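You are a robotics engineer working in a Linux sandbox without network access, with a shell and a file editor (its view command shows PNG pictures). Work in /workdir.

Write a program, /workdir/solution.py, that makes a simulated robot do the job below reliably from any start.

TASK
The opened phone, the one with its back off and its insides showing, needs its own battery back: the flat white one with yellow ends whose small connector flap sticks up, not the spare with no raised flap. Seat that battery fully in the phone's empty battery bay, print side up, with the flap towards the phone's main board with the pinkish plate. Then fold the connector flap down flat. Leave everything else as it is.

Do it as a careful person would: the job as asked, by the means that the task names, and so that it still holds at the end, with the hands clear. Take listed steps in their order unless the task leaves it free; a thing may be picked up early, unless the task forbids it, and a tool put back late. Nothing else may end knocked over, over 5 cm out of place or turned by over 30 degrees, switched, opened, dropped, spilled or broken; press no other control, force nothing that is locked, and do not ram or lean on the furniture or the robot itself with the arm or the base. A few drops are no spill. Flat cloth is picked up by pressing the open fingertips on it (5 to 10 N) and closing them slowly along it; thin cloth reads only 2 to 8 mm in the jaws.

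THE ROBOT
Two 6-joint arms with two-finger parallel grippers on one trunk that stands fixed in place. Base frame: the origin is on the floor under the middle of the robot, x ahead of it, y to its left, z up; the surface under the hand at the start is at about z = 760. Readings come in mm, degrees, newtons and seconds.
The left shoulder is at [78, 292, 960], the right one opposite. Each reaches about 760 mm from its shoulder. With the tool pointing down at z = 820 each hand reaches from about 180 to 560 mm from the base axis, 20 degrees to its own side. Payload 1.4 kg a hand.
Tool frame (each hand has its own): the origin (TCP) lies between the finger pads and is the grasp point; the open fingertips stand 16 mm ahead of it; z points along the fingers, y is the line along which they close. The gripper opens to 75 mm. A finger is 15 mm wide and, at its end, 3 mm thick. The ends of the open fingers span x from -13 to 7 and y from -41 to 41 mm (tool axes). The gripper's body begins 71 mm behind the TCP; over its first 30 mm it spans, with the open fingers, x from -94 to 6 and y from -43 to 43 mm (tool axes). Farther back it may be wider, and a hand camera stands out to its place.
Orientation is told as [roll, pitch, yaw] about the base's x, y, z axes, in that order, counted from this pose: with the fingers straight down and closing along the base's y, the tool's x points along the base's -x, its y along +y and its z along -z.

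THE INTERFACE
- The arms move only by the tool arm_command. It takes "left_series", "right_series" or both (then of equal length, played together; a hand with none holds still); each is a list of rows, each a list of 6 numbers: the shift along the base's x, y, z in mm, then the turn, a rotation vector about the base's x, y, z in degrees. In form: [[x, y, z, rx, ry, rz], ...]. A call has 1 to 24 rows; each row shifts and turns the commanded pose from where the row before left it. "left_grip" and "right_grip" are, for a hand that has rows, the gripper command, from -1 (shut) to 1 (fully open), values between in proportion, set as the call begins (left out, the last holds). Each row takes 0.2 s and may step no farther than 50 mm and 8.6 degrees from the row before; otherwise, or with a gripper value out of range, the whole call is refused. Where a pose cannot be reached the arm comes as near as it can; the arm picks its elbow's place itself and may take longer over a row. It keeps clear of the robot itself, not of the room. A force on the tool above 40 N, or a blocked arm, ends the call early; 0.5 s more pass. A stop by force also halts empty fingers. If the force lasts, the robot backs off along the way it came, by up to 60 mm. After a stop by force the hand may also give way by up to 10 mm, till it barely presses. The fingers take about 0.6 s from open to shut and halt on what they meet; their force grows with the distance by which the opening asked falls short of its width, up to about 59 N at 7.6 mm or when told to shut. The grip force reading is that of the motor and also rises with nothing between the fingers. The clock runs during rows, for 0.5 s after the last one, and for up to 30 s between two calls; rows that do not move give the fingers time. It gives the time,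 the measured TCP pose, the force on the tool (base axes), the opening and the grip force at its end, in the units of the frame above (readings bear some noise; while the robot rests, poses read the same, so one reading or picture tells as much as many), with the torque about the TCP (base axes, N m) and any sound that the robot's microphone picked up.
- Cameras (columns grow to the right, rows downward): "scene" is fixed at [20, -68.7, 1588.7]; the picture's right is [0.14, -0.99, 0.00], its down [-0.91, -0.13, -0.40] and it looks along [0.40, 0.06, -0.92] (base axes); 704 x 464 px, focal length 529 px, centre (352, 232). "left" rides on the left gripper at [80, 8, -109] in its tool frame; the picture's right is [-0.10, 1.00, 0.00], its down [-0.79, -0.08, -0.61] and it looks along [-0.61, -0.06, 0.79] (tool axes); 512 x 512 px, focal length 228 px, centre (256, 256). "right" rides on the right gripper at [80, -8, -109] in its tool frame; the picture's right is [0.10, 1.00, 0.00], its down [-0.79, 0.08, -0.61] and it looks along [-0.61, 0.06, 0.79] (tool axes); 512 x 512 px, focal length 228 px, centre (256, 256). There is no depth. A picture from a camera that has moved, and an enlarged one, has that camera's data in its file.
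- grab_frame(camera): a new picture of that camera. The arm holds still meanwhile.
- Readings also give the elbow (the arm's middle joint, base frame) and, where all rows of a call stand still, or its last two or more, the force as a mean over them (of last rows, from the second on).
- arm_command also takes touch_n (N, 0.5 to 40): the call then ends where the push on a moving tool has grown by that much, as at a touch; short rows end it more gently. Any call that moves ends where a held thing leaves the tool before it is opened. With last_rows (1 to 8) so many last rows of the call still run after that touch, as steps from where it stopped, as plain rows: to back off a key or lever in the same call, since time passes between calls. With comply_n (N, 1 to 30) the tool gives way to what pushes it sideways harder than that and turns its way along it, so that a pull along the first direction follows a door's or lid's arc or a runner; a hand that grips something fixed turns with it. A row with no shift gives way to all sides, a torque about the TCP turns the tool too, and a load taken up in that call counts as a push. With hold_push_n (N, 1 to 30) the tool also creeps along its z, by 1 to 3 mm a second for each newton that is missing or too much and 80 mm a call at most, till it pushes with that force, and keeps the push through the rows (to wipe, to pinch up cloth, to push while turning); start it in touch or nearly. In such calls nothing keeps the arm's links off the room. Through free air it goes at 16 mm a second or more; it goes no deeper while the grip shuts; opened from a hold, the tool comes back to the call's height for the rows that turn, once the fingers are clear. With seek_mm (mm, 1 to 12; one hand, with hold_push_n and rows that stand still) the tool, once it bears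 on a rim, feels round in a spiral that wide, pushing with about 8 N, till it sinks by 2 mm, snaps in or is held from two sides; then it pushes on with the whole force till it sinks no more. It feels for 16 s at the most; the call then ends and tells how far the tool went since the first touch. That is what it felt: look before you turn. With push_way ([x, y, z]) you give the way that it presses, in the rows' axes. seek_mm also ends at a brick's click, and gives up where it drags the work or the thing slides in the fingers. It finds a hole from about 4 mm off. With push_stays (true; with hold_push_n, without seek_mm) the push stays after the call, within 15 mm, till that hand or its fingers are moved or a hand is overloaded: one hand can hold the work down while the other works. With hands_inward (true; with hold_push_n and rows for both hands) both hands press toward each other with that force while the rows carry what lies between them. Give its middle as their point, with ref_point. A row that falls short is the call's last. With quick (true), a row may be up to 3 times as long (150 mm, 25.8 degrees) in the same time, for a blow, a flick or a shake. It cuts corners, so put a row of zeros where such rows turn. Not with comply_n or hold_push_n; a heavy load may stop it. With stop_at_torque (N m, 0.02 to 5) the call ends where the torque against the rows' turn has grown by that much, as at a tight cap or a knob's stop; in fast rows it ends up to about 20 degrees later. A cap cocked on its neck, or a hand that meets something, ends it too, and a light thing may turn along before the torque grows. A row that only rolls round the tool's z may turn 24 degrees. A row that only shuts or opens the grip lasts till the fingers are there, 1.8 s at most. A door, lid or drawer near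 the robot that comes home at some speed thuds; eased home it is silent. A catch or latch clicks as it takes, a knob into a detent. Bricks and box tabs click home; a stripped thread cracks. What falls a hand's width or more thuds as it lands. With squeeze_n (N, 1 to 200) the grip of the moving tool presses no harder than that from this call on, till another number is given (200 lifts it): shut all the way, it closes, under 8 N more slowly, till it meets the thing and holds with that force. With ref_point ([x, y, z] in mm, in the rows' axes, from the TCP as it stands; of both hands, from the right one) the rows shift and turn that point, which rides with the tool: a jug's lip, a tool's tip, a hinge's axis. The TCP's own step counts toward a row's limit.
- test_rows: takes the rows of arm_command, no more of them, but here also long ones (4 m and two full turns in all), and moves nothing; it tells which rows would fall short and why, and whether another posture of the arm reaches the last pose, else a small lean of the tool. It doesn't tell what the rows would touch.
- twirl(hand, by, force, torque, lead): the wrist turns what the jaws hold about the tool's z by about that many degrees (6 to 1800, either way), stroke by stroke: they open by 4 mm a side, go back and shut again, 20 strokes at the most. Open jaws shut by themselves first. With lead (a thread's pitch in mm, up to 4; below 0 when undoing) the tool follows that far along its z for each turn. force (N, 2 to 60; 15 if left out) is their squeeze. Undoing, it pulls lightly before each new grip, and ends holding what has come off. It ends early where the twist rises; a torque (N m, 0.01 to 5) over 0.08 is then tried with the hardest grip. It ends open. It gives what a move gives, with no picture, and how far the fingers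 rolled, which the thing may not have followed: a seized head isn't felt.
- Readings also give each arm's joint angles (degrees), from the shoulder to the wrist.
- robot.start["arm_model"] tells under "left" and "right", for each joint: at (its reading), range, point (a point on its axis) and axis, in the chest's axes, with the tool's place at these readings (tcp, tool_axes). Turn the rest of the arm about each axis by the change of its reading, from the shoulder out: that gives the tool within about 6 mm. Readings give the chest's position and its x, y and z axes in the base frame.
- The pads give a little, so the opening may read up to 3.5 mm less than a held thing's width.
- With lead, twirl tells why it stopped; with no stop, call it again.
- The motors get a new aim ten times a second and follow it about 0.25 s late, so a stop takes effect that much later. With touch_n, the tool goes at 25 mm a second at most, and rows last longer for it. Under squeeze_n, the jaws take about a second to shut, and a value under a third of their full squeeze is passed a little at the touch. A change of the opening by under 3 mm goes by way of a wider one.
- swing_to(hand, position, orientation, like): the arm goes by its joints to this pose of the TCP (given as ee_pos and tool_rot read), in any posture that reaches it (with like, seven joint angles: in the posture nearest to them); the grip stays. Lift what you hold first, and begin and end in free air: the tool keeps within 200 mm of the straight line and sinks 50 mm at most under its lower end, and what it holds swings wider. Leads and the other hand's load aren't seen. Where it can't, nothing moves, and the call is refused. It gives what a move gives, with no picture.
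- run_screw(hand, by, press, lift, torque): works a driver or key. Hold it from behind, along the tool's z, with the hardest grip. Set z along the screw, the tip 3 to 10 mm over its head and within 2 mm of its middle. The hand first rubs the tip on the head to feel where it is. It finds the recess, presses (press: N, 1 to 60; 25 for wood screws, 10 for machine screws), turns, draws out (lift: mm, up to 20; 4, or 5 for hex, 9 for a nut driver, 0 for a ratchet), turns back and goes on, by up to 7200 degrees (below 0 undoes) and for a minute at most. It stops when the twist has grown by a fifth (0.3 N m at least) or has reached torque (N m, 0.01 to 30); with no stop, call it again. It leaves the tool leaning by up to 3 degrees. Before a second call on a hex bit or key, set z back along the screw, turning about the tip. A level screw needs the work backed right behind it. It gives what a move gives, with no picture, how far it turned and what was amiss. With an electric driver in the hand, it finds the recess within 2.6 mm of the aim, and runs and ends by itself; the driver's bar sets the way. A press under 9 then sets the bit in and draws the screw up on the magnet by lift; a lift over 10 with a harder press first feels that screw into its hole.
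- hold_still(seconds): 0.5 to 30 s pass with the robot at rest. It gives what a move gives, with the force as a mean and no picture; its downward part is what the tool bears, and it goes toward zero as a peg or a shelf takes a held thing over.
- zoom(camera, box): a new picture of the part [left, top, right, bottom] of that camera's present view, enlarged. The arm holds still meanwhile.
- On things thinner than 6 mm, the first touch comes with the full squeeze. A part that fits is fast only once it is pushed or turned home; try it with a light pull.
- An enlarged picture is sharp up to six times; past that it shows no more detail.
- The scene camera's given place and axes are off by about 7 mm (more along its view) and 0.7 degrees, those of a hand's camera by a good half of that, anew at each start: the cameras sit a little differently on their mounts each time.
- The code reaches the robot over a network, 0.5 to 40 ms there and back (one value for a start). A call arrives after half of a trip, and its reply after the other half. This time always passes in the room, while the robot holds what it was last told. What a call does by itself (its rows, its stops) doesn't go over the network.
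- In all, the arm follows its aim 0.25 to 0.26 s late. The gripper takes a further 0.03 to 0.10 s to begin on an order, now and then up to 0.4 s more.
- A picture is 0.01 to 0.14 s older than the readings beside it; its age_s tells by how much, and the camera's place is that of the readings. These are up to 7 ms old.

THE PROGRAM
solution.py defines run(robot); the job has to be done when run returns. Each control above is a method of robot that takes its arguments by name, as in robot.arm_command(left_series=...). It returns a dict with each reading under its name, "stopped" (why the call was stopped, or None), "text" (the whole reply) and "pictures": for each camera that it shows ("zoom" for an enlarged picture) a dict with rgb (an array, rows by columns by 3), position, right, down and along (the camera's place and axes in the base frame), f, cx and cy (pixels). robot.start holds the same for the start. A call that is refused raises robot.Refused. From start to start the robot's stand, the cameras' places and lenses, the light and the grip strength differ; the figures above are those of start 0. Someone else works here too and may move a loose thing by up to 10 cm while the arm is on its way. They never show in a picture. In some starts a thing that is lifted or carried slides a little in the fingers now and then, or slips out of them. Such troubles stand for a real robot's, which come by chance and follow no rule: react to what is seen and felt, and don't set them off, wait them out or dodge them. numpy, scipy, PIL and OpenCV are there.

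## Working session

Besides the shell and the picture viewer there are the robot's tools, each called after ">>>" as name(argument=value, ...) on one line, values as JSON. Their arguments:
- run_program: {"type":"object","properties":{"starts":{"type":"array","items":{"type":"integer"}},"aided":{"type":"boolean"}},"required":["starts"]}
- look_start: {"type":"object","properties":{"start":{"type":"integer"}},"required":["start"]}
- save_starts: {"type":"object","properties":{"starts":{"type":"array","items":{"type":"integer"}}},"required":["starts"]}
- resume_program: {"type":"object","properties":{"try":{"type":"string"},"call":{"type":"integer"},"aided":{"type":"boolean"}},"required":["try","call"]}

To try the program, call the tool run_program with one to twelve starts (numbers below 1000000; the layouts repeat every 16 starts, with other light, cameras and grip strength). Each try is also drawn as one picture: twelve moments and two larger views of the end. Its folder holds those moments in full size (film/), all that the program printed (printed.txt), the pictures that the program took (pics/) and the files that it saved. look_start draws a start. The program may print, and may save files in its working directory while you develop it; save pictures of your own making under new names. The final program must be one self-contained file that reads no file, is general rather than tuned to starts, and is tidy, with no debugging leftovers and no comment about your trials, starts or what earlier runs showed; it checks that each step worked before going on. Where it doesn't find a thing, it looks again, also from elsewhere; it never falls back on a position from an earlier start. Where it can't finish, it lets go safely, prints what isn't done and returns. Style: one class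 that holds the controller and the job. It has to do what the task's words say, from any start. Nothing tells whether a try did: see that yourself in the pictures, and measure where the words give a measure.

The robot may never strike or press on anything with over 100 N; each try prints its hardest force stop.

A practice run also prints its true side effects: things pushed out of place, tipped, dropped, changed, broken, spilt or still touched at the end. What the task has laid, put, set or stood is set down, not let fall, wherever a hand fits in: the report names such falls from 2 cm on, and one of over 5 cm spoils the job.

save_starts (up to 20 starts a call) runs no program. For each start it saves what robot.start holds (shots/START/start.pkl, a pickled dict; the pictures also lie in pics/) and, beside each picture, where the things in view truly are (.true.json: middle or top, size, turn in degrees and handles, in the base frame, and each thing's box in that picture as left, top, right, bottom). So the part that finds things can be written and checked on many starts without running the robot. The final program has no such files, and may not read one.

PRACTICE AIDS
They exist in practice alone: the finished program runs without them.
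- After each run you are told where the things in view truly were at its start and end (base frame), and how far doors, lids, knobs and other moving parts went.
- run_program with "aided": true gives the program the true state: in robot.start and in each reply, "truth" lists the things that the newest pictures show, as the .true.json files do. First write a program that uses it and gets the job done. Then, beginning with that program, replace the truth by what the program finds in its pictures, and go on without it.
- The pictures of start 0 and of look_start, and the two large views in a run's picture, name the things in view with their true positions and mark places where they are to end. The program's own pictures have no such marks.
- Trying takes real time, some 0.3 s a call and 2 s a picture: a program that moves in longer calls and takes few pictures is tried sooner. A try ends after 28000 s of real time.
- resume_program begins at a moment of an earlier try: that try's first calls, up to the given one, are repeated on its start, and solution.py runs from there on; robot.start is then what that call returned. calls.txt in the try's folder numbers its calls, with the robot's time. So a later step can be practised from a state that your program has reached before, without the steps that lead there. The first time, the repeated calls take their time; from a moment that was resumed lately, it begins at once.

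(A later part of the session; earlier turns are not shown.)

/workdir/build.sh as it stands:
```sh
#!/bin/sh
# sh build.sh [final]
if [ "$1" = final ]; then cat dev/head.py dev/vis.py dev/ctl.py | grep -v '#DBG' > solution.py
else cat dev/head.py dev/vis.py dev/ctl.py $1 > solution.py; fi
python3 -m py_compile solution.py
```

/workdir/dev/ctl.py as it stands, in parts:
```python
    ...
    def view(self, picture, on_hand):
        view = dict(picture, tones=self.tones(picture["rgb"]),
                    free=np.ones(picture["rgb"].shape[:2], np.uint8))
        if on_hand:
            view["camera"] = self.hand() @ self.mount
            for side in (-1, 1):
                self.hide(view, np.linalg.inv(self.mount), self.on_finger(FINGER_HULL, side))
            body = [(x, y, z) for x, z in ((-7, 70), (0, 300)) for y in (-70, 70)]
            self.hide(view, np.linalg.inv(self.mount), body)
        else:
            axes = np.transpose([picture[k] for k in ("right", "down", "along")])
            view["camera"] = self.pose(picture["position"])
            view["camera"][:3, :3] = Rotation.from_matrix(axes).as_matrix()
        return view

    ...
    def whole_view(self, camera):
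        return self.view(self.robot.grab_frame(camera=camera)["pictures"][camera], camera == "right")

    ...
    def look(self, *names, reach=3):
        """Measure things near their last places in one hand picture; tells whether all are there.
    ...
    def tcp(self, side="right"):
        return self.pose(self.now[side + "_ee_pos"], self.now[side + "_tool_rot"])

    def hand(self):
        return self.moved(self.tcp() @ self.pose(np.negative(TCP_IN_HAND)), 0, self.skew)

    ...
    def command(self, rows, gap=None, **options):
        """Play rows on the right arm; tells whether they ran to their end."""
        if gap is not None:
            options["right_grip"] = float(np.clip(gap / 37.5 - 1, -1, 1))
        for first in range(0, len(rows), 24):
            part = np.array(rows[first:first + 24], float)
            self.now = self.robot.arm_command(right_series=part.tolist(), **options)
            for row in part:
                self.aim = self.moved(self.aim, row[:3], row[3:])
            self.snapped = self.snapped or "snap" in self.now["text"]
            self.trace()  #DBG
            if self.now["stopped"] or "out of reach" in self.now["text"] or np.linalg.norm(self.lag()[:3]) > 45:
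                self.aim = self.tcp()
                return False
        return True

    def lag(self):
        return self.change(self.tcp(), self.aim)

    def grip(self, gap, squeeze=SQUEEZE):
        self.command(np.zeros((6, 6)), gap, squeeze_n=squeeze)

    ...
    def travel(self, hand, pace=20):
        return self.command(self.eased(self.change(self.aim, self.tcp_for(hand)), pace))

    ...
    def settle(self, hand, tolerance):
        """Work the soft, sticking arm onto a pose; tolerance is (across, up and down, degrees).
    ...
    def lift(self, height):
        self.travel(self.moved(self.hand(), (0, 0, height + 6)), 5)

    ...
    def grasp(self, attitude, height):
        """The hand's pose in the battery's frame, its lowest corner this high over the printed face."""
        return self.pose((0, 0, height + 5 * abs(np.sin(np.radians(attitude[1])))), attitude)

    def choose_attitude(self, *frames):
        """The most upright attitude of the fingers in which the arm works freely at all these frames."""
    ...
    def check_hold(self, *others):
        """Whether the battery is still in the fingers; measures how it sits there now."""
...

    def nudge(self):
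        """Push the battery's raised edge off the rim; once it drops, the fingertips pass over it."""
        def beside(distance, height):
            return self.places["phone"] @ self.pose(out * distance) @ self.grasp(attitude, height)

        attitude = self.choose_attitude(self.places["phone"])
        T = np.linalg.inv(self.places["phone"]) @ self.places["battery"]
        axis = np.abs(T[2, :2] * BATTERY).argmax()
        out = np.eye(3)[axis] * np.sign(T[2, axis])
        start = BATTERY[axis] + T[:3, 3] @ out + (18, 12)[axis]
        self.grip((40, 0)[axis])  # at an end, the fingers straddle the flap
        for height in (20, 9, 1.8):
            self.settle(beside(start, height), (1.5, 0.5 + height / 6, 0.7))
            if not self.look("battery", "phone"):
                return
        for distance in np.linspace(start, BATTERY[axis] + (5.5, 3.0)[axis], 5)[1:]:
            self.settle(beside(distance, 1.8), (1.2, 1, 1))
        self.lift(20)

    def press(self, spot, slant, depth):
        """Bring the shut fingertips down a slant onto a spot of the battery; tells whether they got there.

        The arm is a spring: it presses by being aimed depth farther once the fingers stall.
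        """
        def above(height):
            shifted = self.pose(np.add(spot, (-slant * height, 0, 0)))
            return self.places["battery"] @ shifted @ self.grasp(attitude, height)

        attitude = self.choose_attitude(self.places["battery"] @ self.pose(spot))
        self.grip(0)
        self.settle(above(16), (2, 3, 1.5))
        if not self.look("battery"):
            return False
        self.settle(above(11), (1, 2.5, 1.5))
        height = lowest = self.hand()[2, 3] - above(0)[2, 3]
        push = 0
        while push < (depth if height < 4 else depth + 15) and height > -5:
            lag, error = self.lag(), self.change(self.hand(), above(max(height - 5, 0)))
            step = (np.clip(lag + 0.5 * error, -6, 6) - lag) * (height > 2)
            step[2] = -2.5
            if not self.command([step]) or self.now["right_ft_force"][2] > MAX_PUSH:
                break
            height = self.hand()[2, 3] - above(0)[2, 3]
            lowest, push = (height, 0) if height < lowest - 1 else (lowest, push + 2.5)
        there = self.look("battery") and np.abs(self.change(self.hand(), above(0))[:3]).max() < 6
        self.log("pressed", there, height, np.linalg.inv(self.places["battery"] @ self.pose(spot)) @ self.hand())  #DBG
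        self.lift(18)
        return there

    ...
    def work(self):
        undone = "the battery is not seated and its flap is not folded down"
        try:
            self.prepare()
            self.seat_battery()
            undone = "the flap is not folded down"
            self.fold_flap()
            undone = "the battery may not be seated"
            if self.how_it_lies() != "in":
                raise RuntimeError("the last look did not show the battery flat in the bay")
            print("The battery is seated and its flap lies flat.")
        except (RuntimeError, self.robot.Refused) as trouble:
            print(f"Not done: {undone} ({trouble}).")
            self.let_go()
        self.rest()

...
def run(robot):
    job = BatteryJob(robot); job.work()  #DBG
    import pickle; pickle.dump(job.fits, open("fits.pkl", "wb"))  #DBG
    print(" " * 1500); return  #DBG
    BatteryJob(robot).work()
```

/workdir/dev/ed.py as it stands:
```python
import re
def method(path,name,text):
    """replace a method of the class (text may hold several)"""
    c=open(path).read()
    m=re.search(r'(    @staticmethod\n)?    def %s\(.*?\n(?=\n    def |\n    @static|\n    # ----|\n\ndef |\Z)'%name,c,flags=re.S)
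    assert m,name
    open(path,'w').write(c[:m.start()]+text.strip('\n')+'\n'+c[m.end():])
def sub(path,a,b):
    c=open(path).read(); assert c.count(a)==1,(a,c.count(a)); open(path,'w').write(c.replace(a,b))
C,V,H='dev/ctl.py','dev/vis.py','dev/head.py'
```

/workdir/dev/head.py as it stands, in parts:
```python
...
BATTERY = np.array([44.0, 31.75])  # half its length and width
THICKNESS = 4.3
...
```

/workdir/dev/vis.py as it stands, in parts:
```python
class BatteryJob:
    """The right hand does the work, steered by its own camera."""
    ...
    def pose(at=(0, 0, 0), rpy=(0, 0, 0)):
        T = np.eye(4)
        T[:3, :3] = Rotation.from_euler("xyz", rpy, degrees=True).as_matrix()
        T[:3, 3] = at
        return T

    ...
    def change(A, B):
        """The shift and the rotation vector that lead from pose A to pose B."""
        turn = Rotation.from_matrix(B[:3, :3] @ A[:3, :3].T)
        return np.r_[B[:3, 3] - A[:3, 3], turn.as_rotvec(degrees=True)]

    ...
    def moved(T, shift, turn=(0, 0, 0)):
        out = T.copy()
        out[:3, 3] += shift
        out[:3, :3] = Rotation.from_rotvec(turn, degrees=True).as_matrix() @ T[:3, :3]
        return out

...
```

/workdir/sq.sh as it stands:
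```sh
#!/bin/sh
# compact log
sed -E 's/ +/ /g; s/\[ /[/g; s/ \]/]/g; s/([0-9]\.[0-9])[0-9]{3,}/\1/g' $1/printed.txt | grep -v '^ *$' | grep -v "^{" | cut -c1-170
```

```bash
cd /workdir && grep -h -o -E "[^]]*out of reach.{0,160}" runs/*/printed.txt | cut -c1-260 | sort | uniq -c | sort -rn | head -3; sh sq.sh runs/014_start28 > /tmp/l28; n=$(grep -n "LIE rim" /tmp/l28 | sed -n 4p | cut -d: -f1); sed -n "$n,$((n+30))p" /tmp/l28 | cut -c1-125; echo; sh sq.sh runs/014_start35 > /tmp/l35;  n=$(grep -n "LIE rim" /tmp/l35 | sed -n 1p | cut -d: -f1); sed -n "$n,$((n+20))p" /tmp/l35 | cut -c1-125
```

```text
      1  74.9 0.0  right hand out of reach, approached as far as the arm can: row 4 (row 4: joint 4 at its end (1 is at the shoulder); short by 29.0 mm and 0.0 degrees)
      1  40.5 0.1  right hand out of reach, approached as far as the arm can: row 3 (row 3: joint 4 at its end (1 is at the shoulder); short by 7.0 mm and 1.0 degrees)
      1  40.5 0.0  right hand out of reach, approached as far as the arm can: row 5 (row 5: joint 4 at its end (1 is at the shoulder); short by 5.0 mm and 0.0 degrees)
LIE rim
 . 188.1 [295.5 25.61 831.01 -0.24 -0.56 73.69] lag [-0.5 -1.7 -1.7] [-1.0, -0.2, 0.2] 74.5 0.2 
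lean (0, 0, 0) [25.65]
in bay [-0.03 1.14 2.55 3.43 0.82 -2.5] [0.51 -0.72] [1.28 5.08 0.01 3.81]
 . 190.0 [296.06 22.86 809.25 2.35 1.13 73.49] lag [0.8 -0.2 -4.2] [-3.9, -5.5, 0.5] 74.5 0.0 
 . 191.2 [297.67 24.13 800.17 3.56 0.86 73.81] lag [0.7 -0.6 -4.2] [-5.2, -6.4, 0.9] 74.5 0.0 
 fit battery 3 1.0 [296.34 24.39 773.97 3.94 0.71 73.61]
 flap 0.94 [2 4 6 8 10 12 14 16 18 20 22 24 26 28 30 32 34 36 38 40 42 44 46 48 50 52 54]
 . 192.7 [300.59 28.33 791.15 3.39 0.05 73.7] lag [-2.6 -4.5 -7.9] [-0.7, -0.2, 2.4] 74.5 0.2 
 . 193.6 [298.13 23.7 782.87 3.77 0.63 73.59] lag [-2.7 -2.7 -6.1] [0.4, 0.9, 1.0] 74.5 0.1 
 fit battery 3 1.0 [296.65 24.78 773.79 3.82 0.61 73.58]
 flap 0.87 [4 6 8 10 12 14 16 18 20 22 24 26 28 30 32 34 36 38 40 42 44 46 48 50 52 54 56 58 60]
 . 195.0 [297.24 24.23 775.16 3.79 0.51 73.69] lag [-3. -2.4 -6.9] [0.2, 0.7, 1.0] 74.5 0.0 
 . 195.7 [297.04 24.82 774.26 3.78 0.54 73.8] lag [-3.4 -2.6 -9.1] [-0.8, -0.4, 2.6] 74.5 0.2 
 . 196.4 [297.55 24.66 774.06 3.77 0.45 73.61] lag [-4.3 -2.4 -11.4] [-0.1, 0.6, 4.0] 74.5 0.1 
 . 197.1 [297.45 24.86 773.86 3.77 0.45 73.61] lag [-4.9 -2.5 -13.6] [1.4, 1.2, 5.0] 74.5 0.1 
 . 197.8 [296.37 25.42 773.76 3.67 0.53 73.61] lag [-4.5 -3.1 -15.1] [-4.3, -6.2, 4.8] 74.5 0.0 
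 . 198.6 [296.87 25.25 773.96 3.68 0.45 73.5] lag [-4.9 -3.3 -15.3] [-2.3, -3.9, 5.5] 74.5 0.1 
 . 199.3 [297.17 25.25 773.96 3.68 0.45 73.5] lag [-5.5 -3.6 -15.3] [-0.2, -1.3, 5.2] 74.5 0.1 
 . 200.0 [297.14 25.13 773.96 3.79 0.52 73.5] lag [-6. -3.8 -15.3] [-2.0, -2.5, 5.1] 74.5 0.0 
 . 200.7 [297.25 25.26 774.06 3.78 0.43 73.5] lag [-6.5 -4.1 -15.4] [1.3, 1.2, 6.0] 74.5 0.1 
 . 201.4 [296.95 25.36 773.96 3.78 0.43 73.5] lag [-6.8 -4.5 -15.3] [0.1, 0.0, 6.2] 74.5 0.0 
 fit battery 3 1.0 [295.35 26.19 773.42 3.97 0.55 73.74]
before grip [-0.36 -1.73 3.77] [-0.36 -1.73 0.67 -0.19 -0.13 -0.24]
 . 202.3 [296.06 25.09 773.96 3.68 0.65 73.69] lag [-7.1 -3.6 -15.6] [-3.6, -4.8, 5.4] 74.5 0.0 
 . 203.1 [296.13 25.4 774.07 3.77 0.63 73.59] lag [-7.8 -3.2 -15.7] [-1.6, -2.0, 5.4] 74.5 0.1 
 . 203.8 [295.83 25.5 774.07 3.77 0.63 73.68] lag [-8.2 -2.7 -15.7] [-2.1, -4.5, 5.1] 74.5 0.1 
 . 204.5 [295.83 25.5 774.07 3.77 0.63 73.68] lag [-8.6 -2.2 -15.7] [-2.1, -2.8, 4.9] 74.5 0.1 
 . 205.2 [295.73 25.6 774.07 3.77 0.63 73.68] lag [-9. -1.9 -15.7] [-2.0, -1.6, 5.0] 74.5 0.1 
 . 205.9 [295.81 25.5 774.07 3.86 0.64 73.92] lag [-9.5 -1.3 -15.7] [-2.4, -3.1, 5.6] 74.5 0.0 
 . 206.7 [295.61 25.6 774.07 3.86 0.64 73.92] lag [-9.7 -1. -15.7] [-2.0, -3.7, 5.2] 74.5 0.5 

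LIE rim
lean (0, 0, 0) [33.8]
 . 99.8 [302.03 -38.37 831.87 0.65 0.62 81.72] lag [0.7 1.1 4.3] [0.1, 0.3, -1.4] 40.4 0.1 
 . 103.0 [295.48 -77.56 806.26 0.56 0.24 81.84] lag [0.2 -1. 2.9] [2.0, 3.7, -0.2] 40.4 0.1 
 . 104.5 [293.42 -91.95 797.15 0.44 -0.17 81.78] lag [-0.2 -0.4 2.9] [0.6, 3.1, -0.6] 40.4 0.1 
 . 105.4 [291.69 -96.05 794.15 0.56 -0.16 81.78] lag [0.5 0. 3.2] [2.0, 3.7, -1.3] 40.4 0.2 
 fit battery 3 1.0 [298.79 -35.43 775.09 0.82 2.41 83.07]
 fit phone 3 0.76 [298.46 -32.89 773.08 0.81 -0.44 81.75]
 fit phone 6 0.72 [298.42 -32.88 773.19 0.66 -0.5 81.79]
 fit phone 12 0.72 [298.41 -32.88 773.19 0.65 -0.5 81.8]
 fit phone 24 0.72 [298.42 -32.88 773.19 0.66 -0.5 81.78]
 . 107.2 [292.86 -94.65 790.13 0.04 -0.98 81.78] lag [-2.1 -1.8 -1.6] [0.6, -0.1, 0.0] 40.4 0.0 
 . 108.1 [290.82 -96.3 786.14 0.57 -1.08 81.6] lag [-2.5 -1.6 -3.6] [-0.2, 0.2, 1.1] 40.4 0.1 
 . 108.8 [289.75 -96.93 782.85 0.76 -0.55 81.78] lag [-2.5 -1.4 -3.5] [-2.9, -2.1, 1.5] 40.4 0.0 
 fit battery 3 1.0 [298.28 -35.16 774.97 0.76 2.57 83.19]
 fit phone 3 0.8 [297.92 -32.45 770.09 1. 2.17 81.91]
 fit phone 6 0.8 [297.93 -32.45 770.08 1. 2.17 81.91]
 fit phone 12 0.8 [297.93 -32.44 770.07 0.99 2.18 81.9]
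 fit phone 24 0.8 [297.92 -32.44 770.07 1. 2.18 81.92]
 . 110.3 [287.36 -99.2 774.3 1.55 1.26 81.88] lag [-0.9 1.4 -0.9] [-1.9, -3.1, 0.5] 40.4 0.1 
 . 111.1 [289.58 -95.33 774.6 1.03 1.66 81.88] lag [-2. -0.4 -1.2] [-2.6, -3.1, 1.2] 40.4 0.0 
```

```bash
cd /workdir && for f in $(grep -l "out of reach" runs/*/printed.txt); do echo == $f; sed -E 's/ +/ /g' $f | grep -A3 "out of reach" | cut -c1-330 | head -12; done; grep -h "fit phone" runs/01[23]*/printed.txt | awk '{print $3, int($4*10)/10}' | sort | uniq -c | tr '\n' ';'
```

```text
== runs/010_start17/printed.txt
 . 119.2 [270.41 48.52 950.61 -0.13 -0.28 95.51] lag [-10.2 0.2 29.4] [-1.8, -1.7, -0.7] 0.0 43.9 right hand out of reach, approached as far as the arm can: row 11 (row 11: joint 4 at its end (1 is at the shoulder); short by 4.0 mm and 2.0 degrees)
 . 123.0 [ 271.4 -218.2 958. -0.13 0.29 19.58] lag [-11.4 -2. 32. ] [2.0, 1.8, 1.4] 0.0 43.4 
{'name': 'opened phone', 'centre': [296.0, 38.0, 766.0], 'size': [164.0, 76.0, 8.0], 'yaw': -101.0, 'tilt': 0, 'foot_top_z': [762.0, 770.0]}
{'name': 'battery connector', 'centre': [307.0, 78.0, 771.0], 'handles': [[307.0, 80.0, 771.0]], 'moves': 'turns', 'axis': [0.98, -0.19, 0.0], 'pivot': [306.0, 73.0, 770.0], 'now': -0.4, 'shut_open': [0.0, 70.0]}
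== runs/010_start18/printed.txt
 . 109.7 [266.89 48.75 966.6 -0.27 0.5 4.3 ] lag [-7. 2.9 13.4] [-2.9, -3.8, -2.3] 0.7 0.1 right hand out of reach, approached as far as the arm can: row 6 (row 6: joint 4 at its end (1 is at the shoulder); short by 11.0 mm and 0.0 degrees)
 . 112.4 [ 267.7 -222.67 982.3 -0.12 -0.29 0.52] lag [-7.6 2.6 7.7] [3.1, 1.7, 1.0] 0.7 0.0 
{'name': 'opened phone', 'centre': [350.0, 37.0, 766.0], 'size': [164.0, 76.0, 8.0], 'yaw': -101.0, 'tilt': 0, 'foot_top_z': [762.0, 770.0]}
{'name': 'battery connector', 'centre': [361.0, 77.0, 771.0], 'handles': [[361.0, 78.0, 771.0]], 'moves': 'turns', 'axis': [0.98, -0.19, 0.0], 'pivot': [360.0, 72.0, 770.0], 'now': -0.2, 'shut_open': [0.0, 70.0]}
== runs/011_start21/printed.txt
 . 50.1 [318.6 7.69 971.54 0.62 -1.33 30.2 ] lag [21.6 72.6 -1.5] [0.9, -0.4, 0.1] 74.9 0.0 right hand out of reach, approached as far as the arm can: row 4 (row 4: joint 4 at its end (1 is at the shoulder); short by 29.0 mm and 0.0 degrees)
 match right battery 0.45 [527.92 242.44 788.32 0. 0. -60. ]
 fit battery 12 0.01 [535.37 249.77 779.11 1.96 -0.33 -58.61]
 match right battery 0.42 [226. 136. 788.32 0. 0. 0. ]
== runs/014_start29/printed.txt
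 . 113.6 [363.6 71.83 812.11 -0.71 -1.16 80.51] lag [ -1.1 9.2 -14. ] [-1.8, -2.2, 0.7] 40.5 0.1 right hand out of reach, approached as far as the arm can: row 3 (row 3: joint 4 at its end (1 is at the shoulder); short by 7.0 mm and 1.0 degrees)
 fit battery 3 1.0 [347.48 25.97 776.19 2.6 -2.98 85.97]
 fit phone 3 0.92 [350.47 20.11 772.5 0. -0.13 78.78]
 . 115.1 [361.93 73.03 804.92 -0.51 -0.79 80.39] lag [ 1.7 8.7 -14.1] [-1.9, -3.1, 1.0] 40.5 0.0 right hand out of reach, approached as far as the arm can: row 3 (row 3: joint 4 at its end (1 is at the shoulder); short by 5.0 mm and 0.0 degrees)
 fit battery 3 1.0 [346. 23.62 776.28 2.62 -2.97 85.87]
 fit phone 3 0.97 [348.93 17.67 772.67 -0.29 -0.18 78.65]
 . 116.8 [358.85 73.79 779.24 -0.05 0.2 79.29] lag [3.1 6.4 4.5] [0.8, 0.3, -0.6] 40.5 0.0 right hand out of reach, approached as far as the arm can: row 5 (row 5: joint 4 at its end (1 is at the shoulder); short by 5.0 mm and 0.0 degrees)
 fit battery 3 1.0 [346.45 24.43 776.87 2.53 -3.36 85.93]
 fit phone 3 1.0 [349.37 18.48 773.25 -0.44 -0.31 78.76]
 . 118.2 [358.34 75.19 774.04 -0.05 0.17 78.87] lag [2.3 2.9 2.5] [2.1, 2.7, -4.2] 40.5 0.0 
 . 118.9 [360.25 77.34 774.03 -0.34 -0.41 78.87] lag [2.7 4.1 3.5] [1.6, 2.5, -2.6] 40.2 0.1 right hand out of reach, approached as far as the arm can: row 1 (row 1: joint 4 at its end (1 is at the shoulder); short by 4.0 mm and 0.0 degrees)
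 . 119.6 [361.71 79.14 784.21 -0.75 -1.2 78.91] lag [-1. -2.7 -9.3] [-2.7, -3.2, 2.1] 40.5 0.0 
     13 12 0;     24 12 0.9;     13 24 0;     12 24 0.9;     13 3 0;      1 3 0.1;      4 3 0.3;     14 3 0.8;     54 3 0.9;      1 3 1;     13 6 0;      3 6 0.8;      2 6 0.9;
```

```bash
cd /workdir && cat > /tmp/e4.py <<'EOF'
import sys; sys.path.insert(0,'dev')
from ed import *
sub(C,''' or np.linalg.norm(self.lag()[:3]) > 45:
                self.aim = self.tcp()
''',''':
                self.aim = self.tcp()  # the robot goes on from where it has got to
''')
method(C,'nudge','''
    def nudge(self):
        """Push the battery's raised edge off the rim; once it drops, the fingertips pass over it."""
        def beside(distance, height):
            return self.places["phone"] @ self.pose(out * distance) @ self.grasp(attitude, height)

        T = np.linalg.inv(self.places["phone"]) @ self.places["battery"]
        axis = np.abs(T[2, :2] * BATTERY).argmax()
        out = np.eye(3)[axis] * np.sign(T[2, axis])
        start = BATTERY[axis] + T[:3, 3] @ out + (18, 12)[axis]
        attitude = self.choose_attitude(self.places["phone"], self.places["phone"] @ self.pose(out * start))
        self.grip((40, 0)[axis])  # at an end, the fingers straddle the flap
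        for height in (20, 9, 1.8):
            self.settle(beside(start, height), (1.5, 0.5 + height / 6, 0.7))
            if not self.look("battery"):
                return
            self.places["phone"] = self.places["battery"] @ np.linalg.inv(T)
        for distance in np.linspace(start, BATTERY[axis] + (2.0, -0.5)[axis], 6)[1:]:
            self.settle(beside(distance, 1.8), (1.2, 1, 1))
        self.lift(20)
''')
sub(C,'if height < lowest - 1 else','if height < lowest - 1 - push / 8 else')
sub(C,'except (RuntimeError, self.robot.Refused) as trouble:','except (RuntimeError, ValueError, cv2.error, self.robot.Refused) as trouble:')
EOF
python3 /tmp/e4.py
cat > dev/inj.py <<'EOF'


class Faulty(BatteryJob):
    """development only: lets go of the battery at wrong places, and mis-remembers places"""
    def shove(self, name):
        a, r = self.rnd.uniform(0, 6.28), self.rnd.uniform(40, 100)
        d = (r * np.cos(a), r * np.sin(a), 0); print("SHOVE", name, np.round(d))
        self.places[name] = self.moved(self.places[name], d, (0, 0, self.rnd.uniform(-25, 25)))
    def prepare(self):
        BatteryJob.prepare(self)
        if self.shoves: self.shove("battery")
    def lay_in(self):
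        if self.shoves:
            self.shoves = 0; self.shove("phone")
            return BatteryJob.lay_in(self)
        if not self.faults:
            return BatteryJob.lay_in(self)
        f = self.faults.pop(0); print("INJECT", f)
        goal = lambda h, off=(0, 0, 0): self.places["phone"] @ self.pose((off[0], off[1], THICKNESS + h), (0, 0, off[2])) @ np.linalg.inv(self.held)
        if np.isscalar(f):
            d = self.change(self.hand(), goal(29)) * f
            self.travel(self.moved(self.hand(), d[:3] + (0, 0, 3), d[3:]), 12)
        else:
            self.travel(goal(29), 12); self.check_hold("phone"); self.settle(goal(10, f), (1, 2, 1)); self.check_hold("phone"); self.settle(goal(4, f), (.7, 1.5, 1))
        self.grip(72)


def run(robot):
    import pickle, random
    job = Faulty(robot)
    job.rnd = rnd = random.Random(SEED + int(abs(sum(robot.start['pictures']['scene']['position'])) * 10))
    job.shoves = SHOVES
    job.faults = [round(rnd.uniform(0.15, 1.0), 2) for _ in range(NCARRY)] + [[round(rnd.gauss(0, 6)), round(rnd.gauss(0, 5)), round(rnd.gauss(0, 4))]]
    job.work(); pickle.dump(job.fits, open("fits.pkl", "wb")); print('.' * 1500)
SEED, SHOVES, NCARRY = 1, 1, 0
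EOF
sh build.sh dev/inj.py; grep -c "match right" runs/01[0-4]*/printed.txt | grep -v ":0"
```

```text
runs/011_start17/printed.txt:1
runs/011_start21/printed.txt:30
runs/012_start25/printed.txt:1
```

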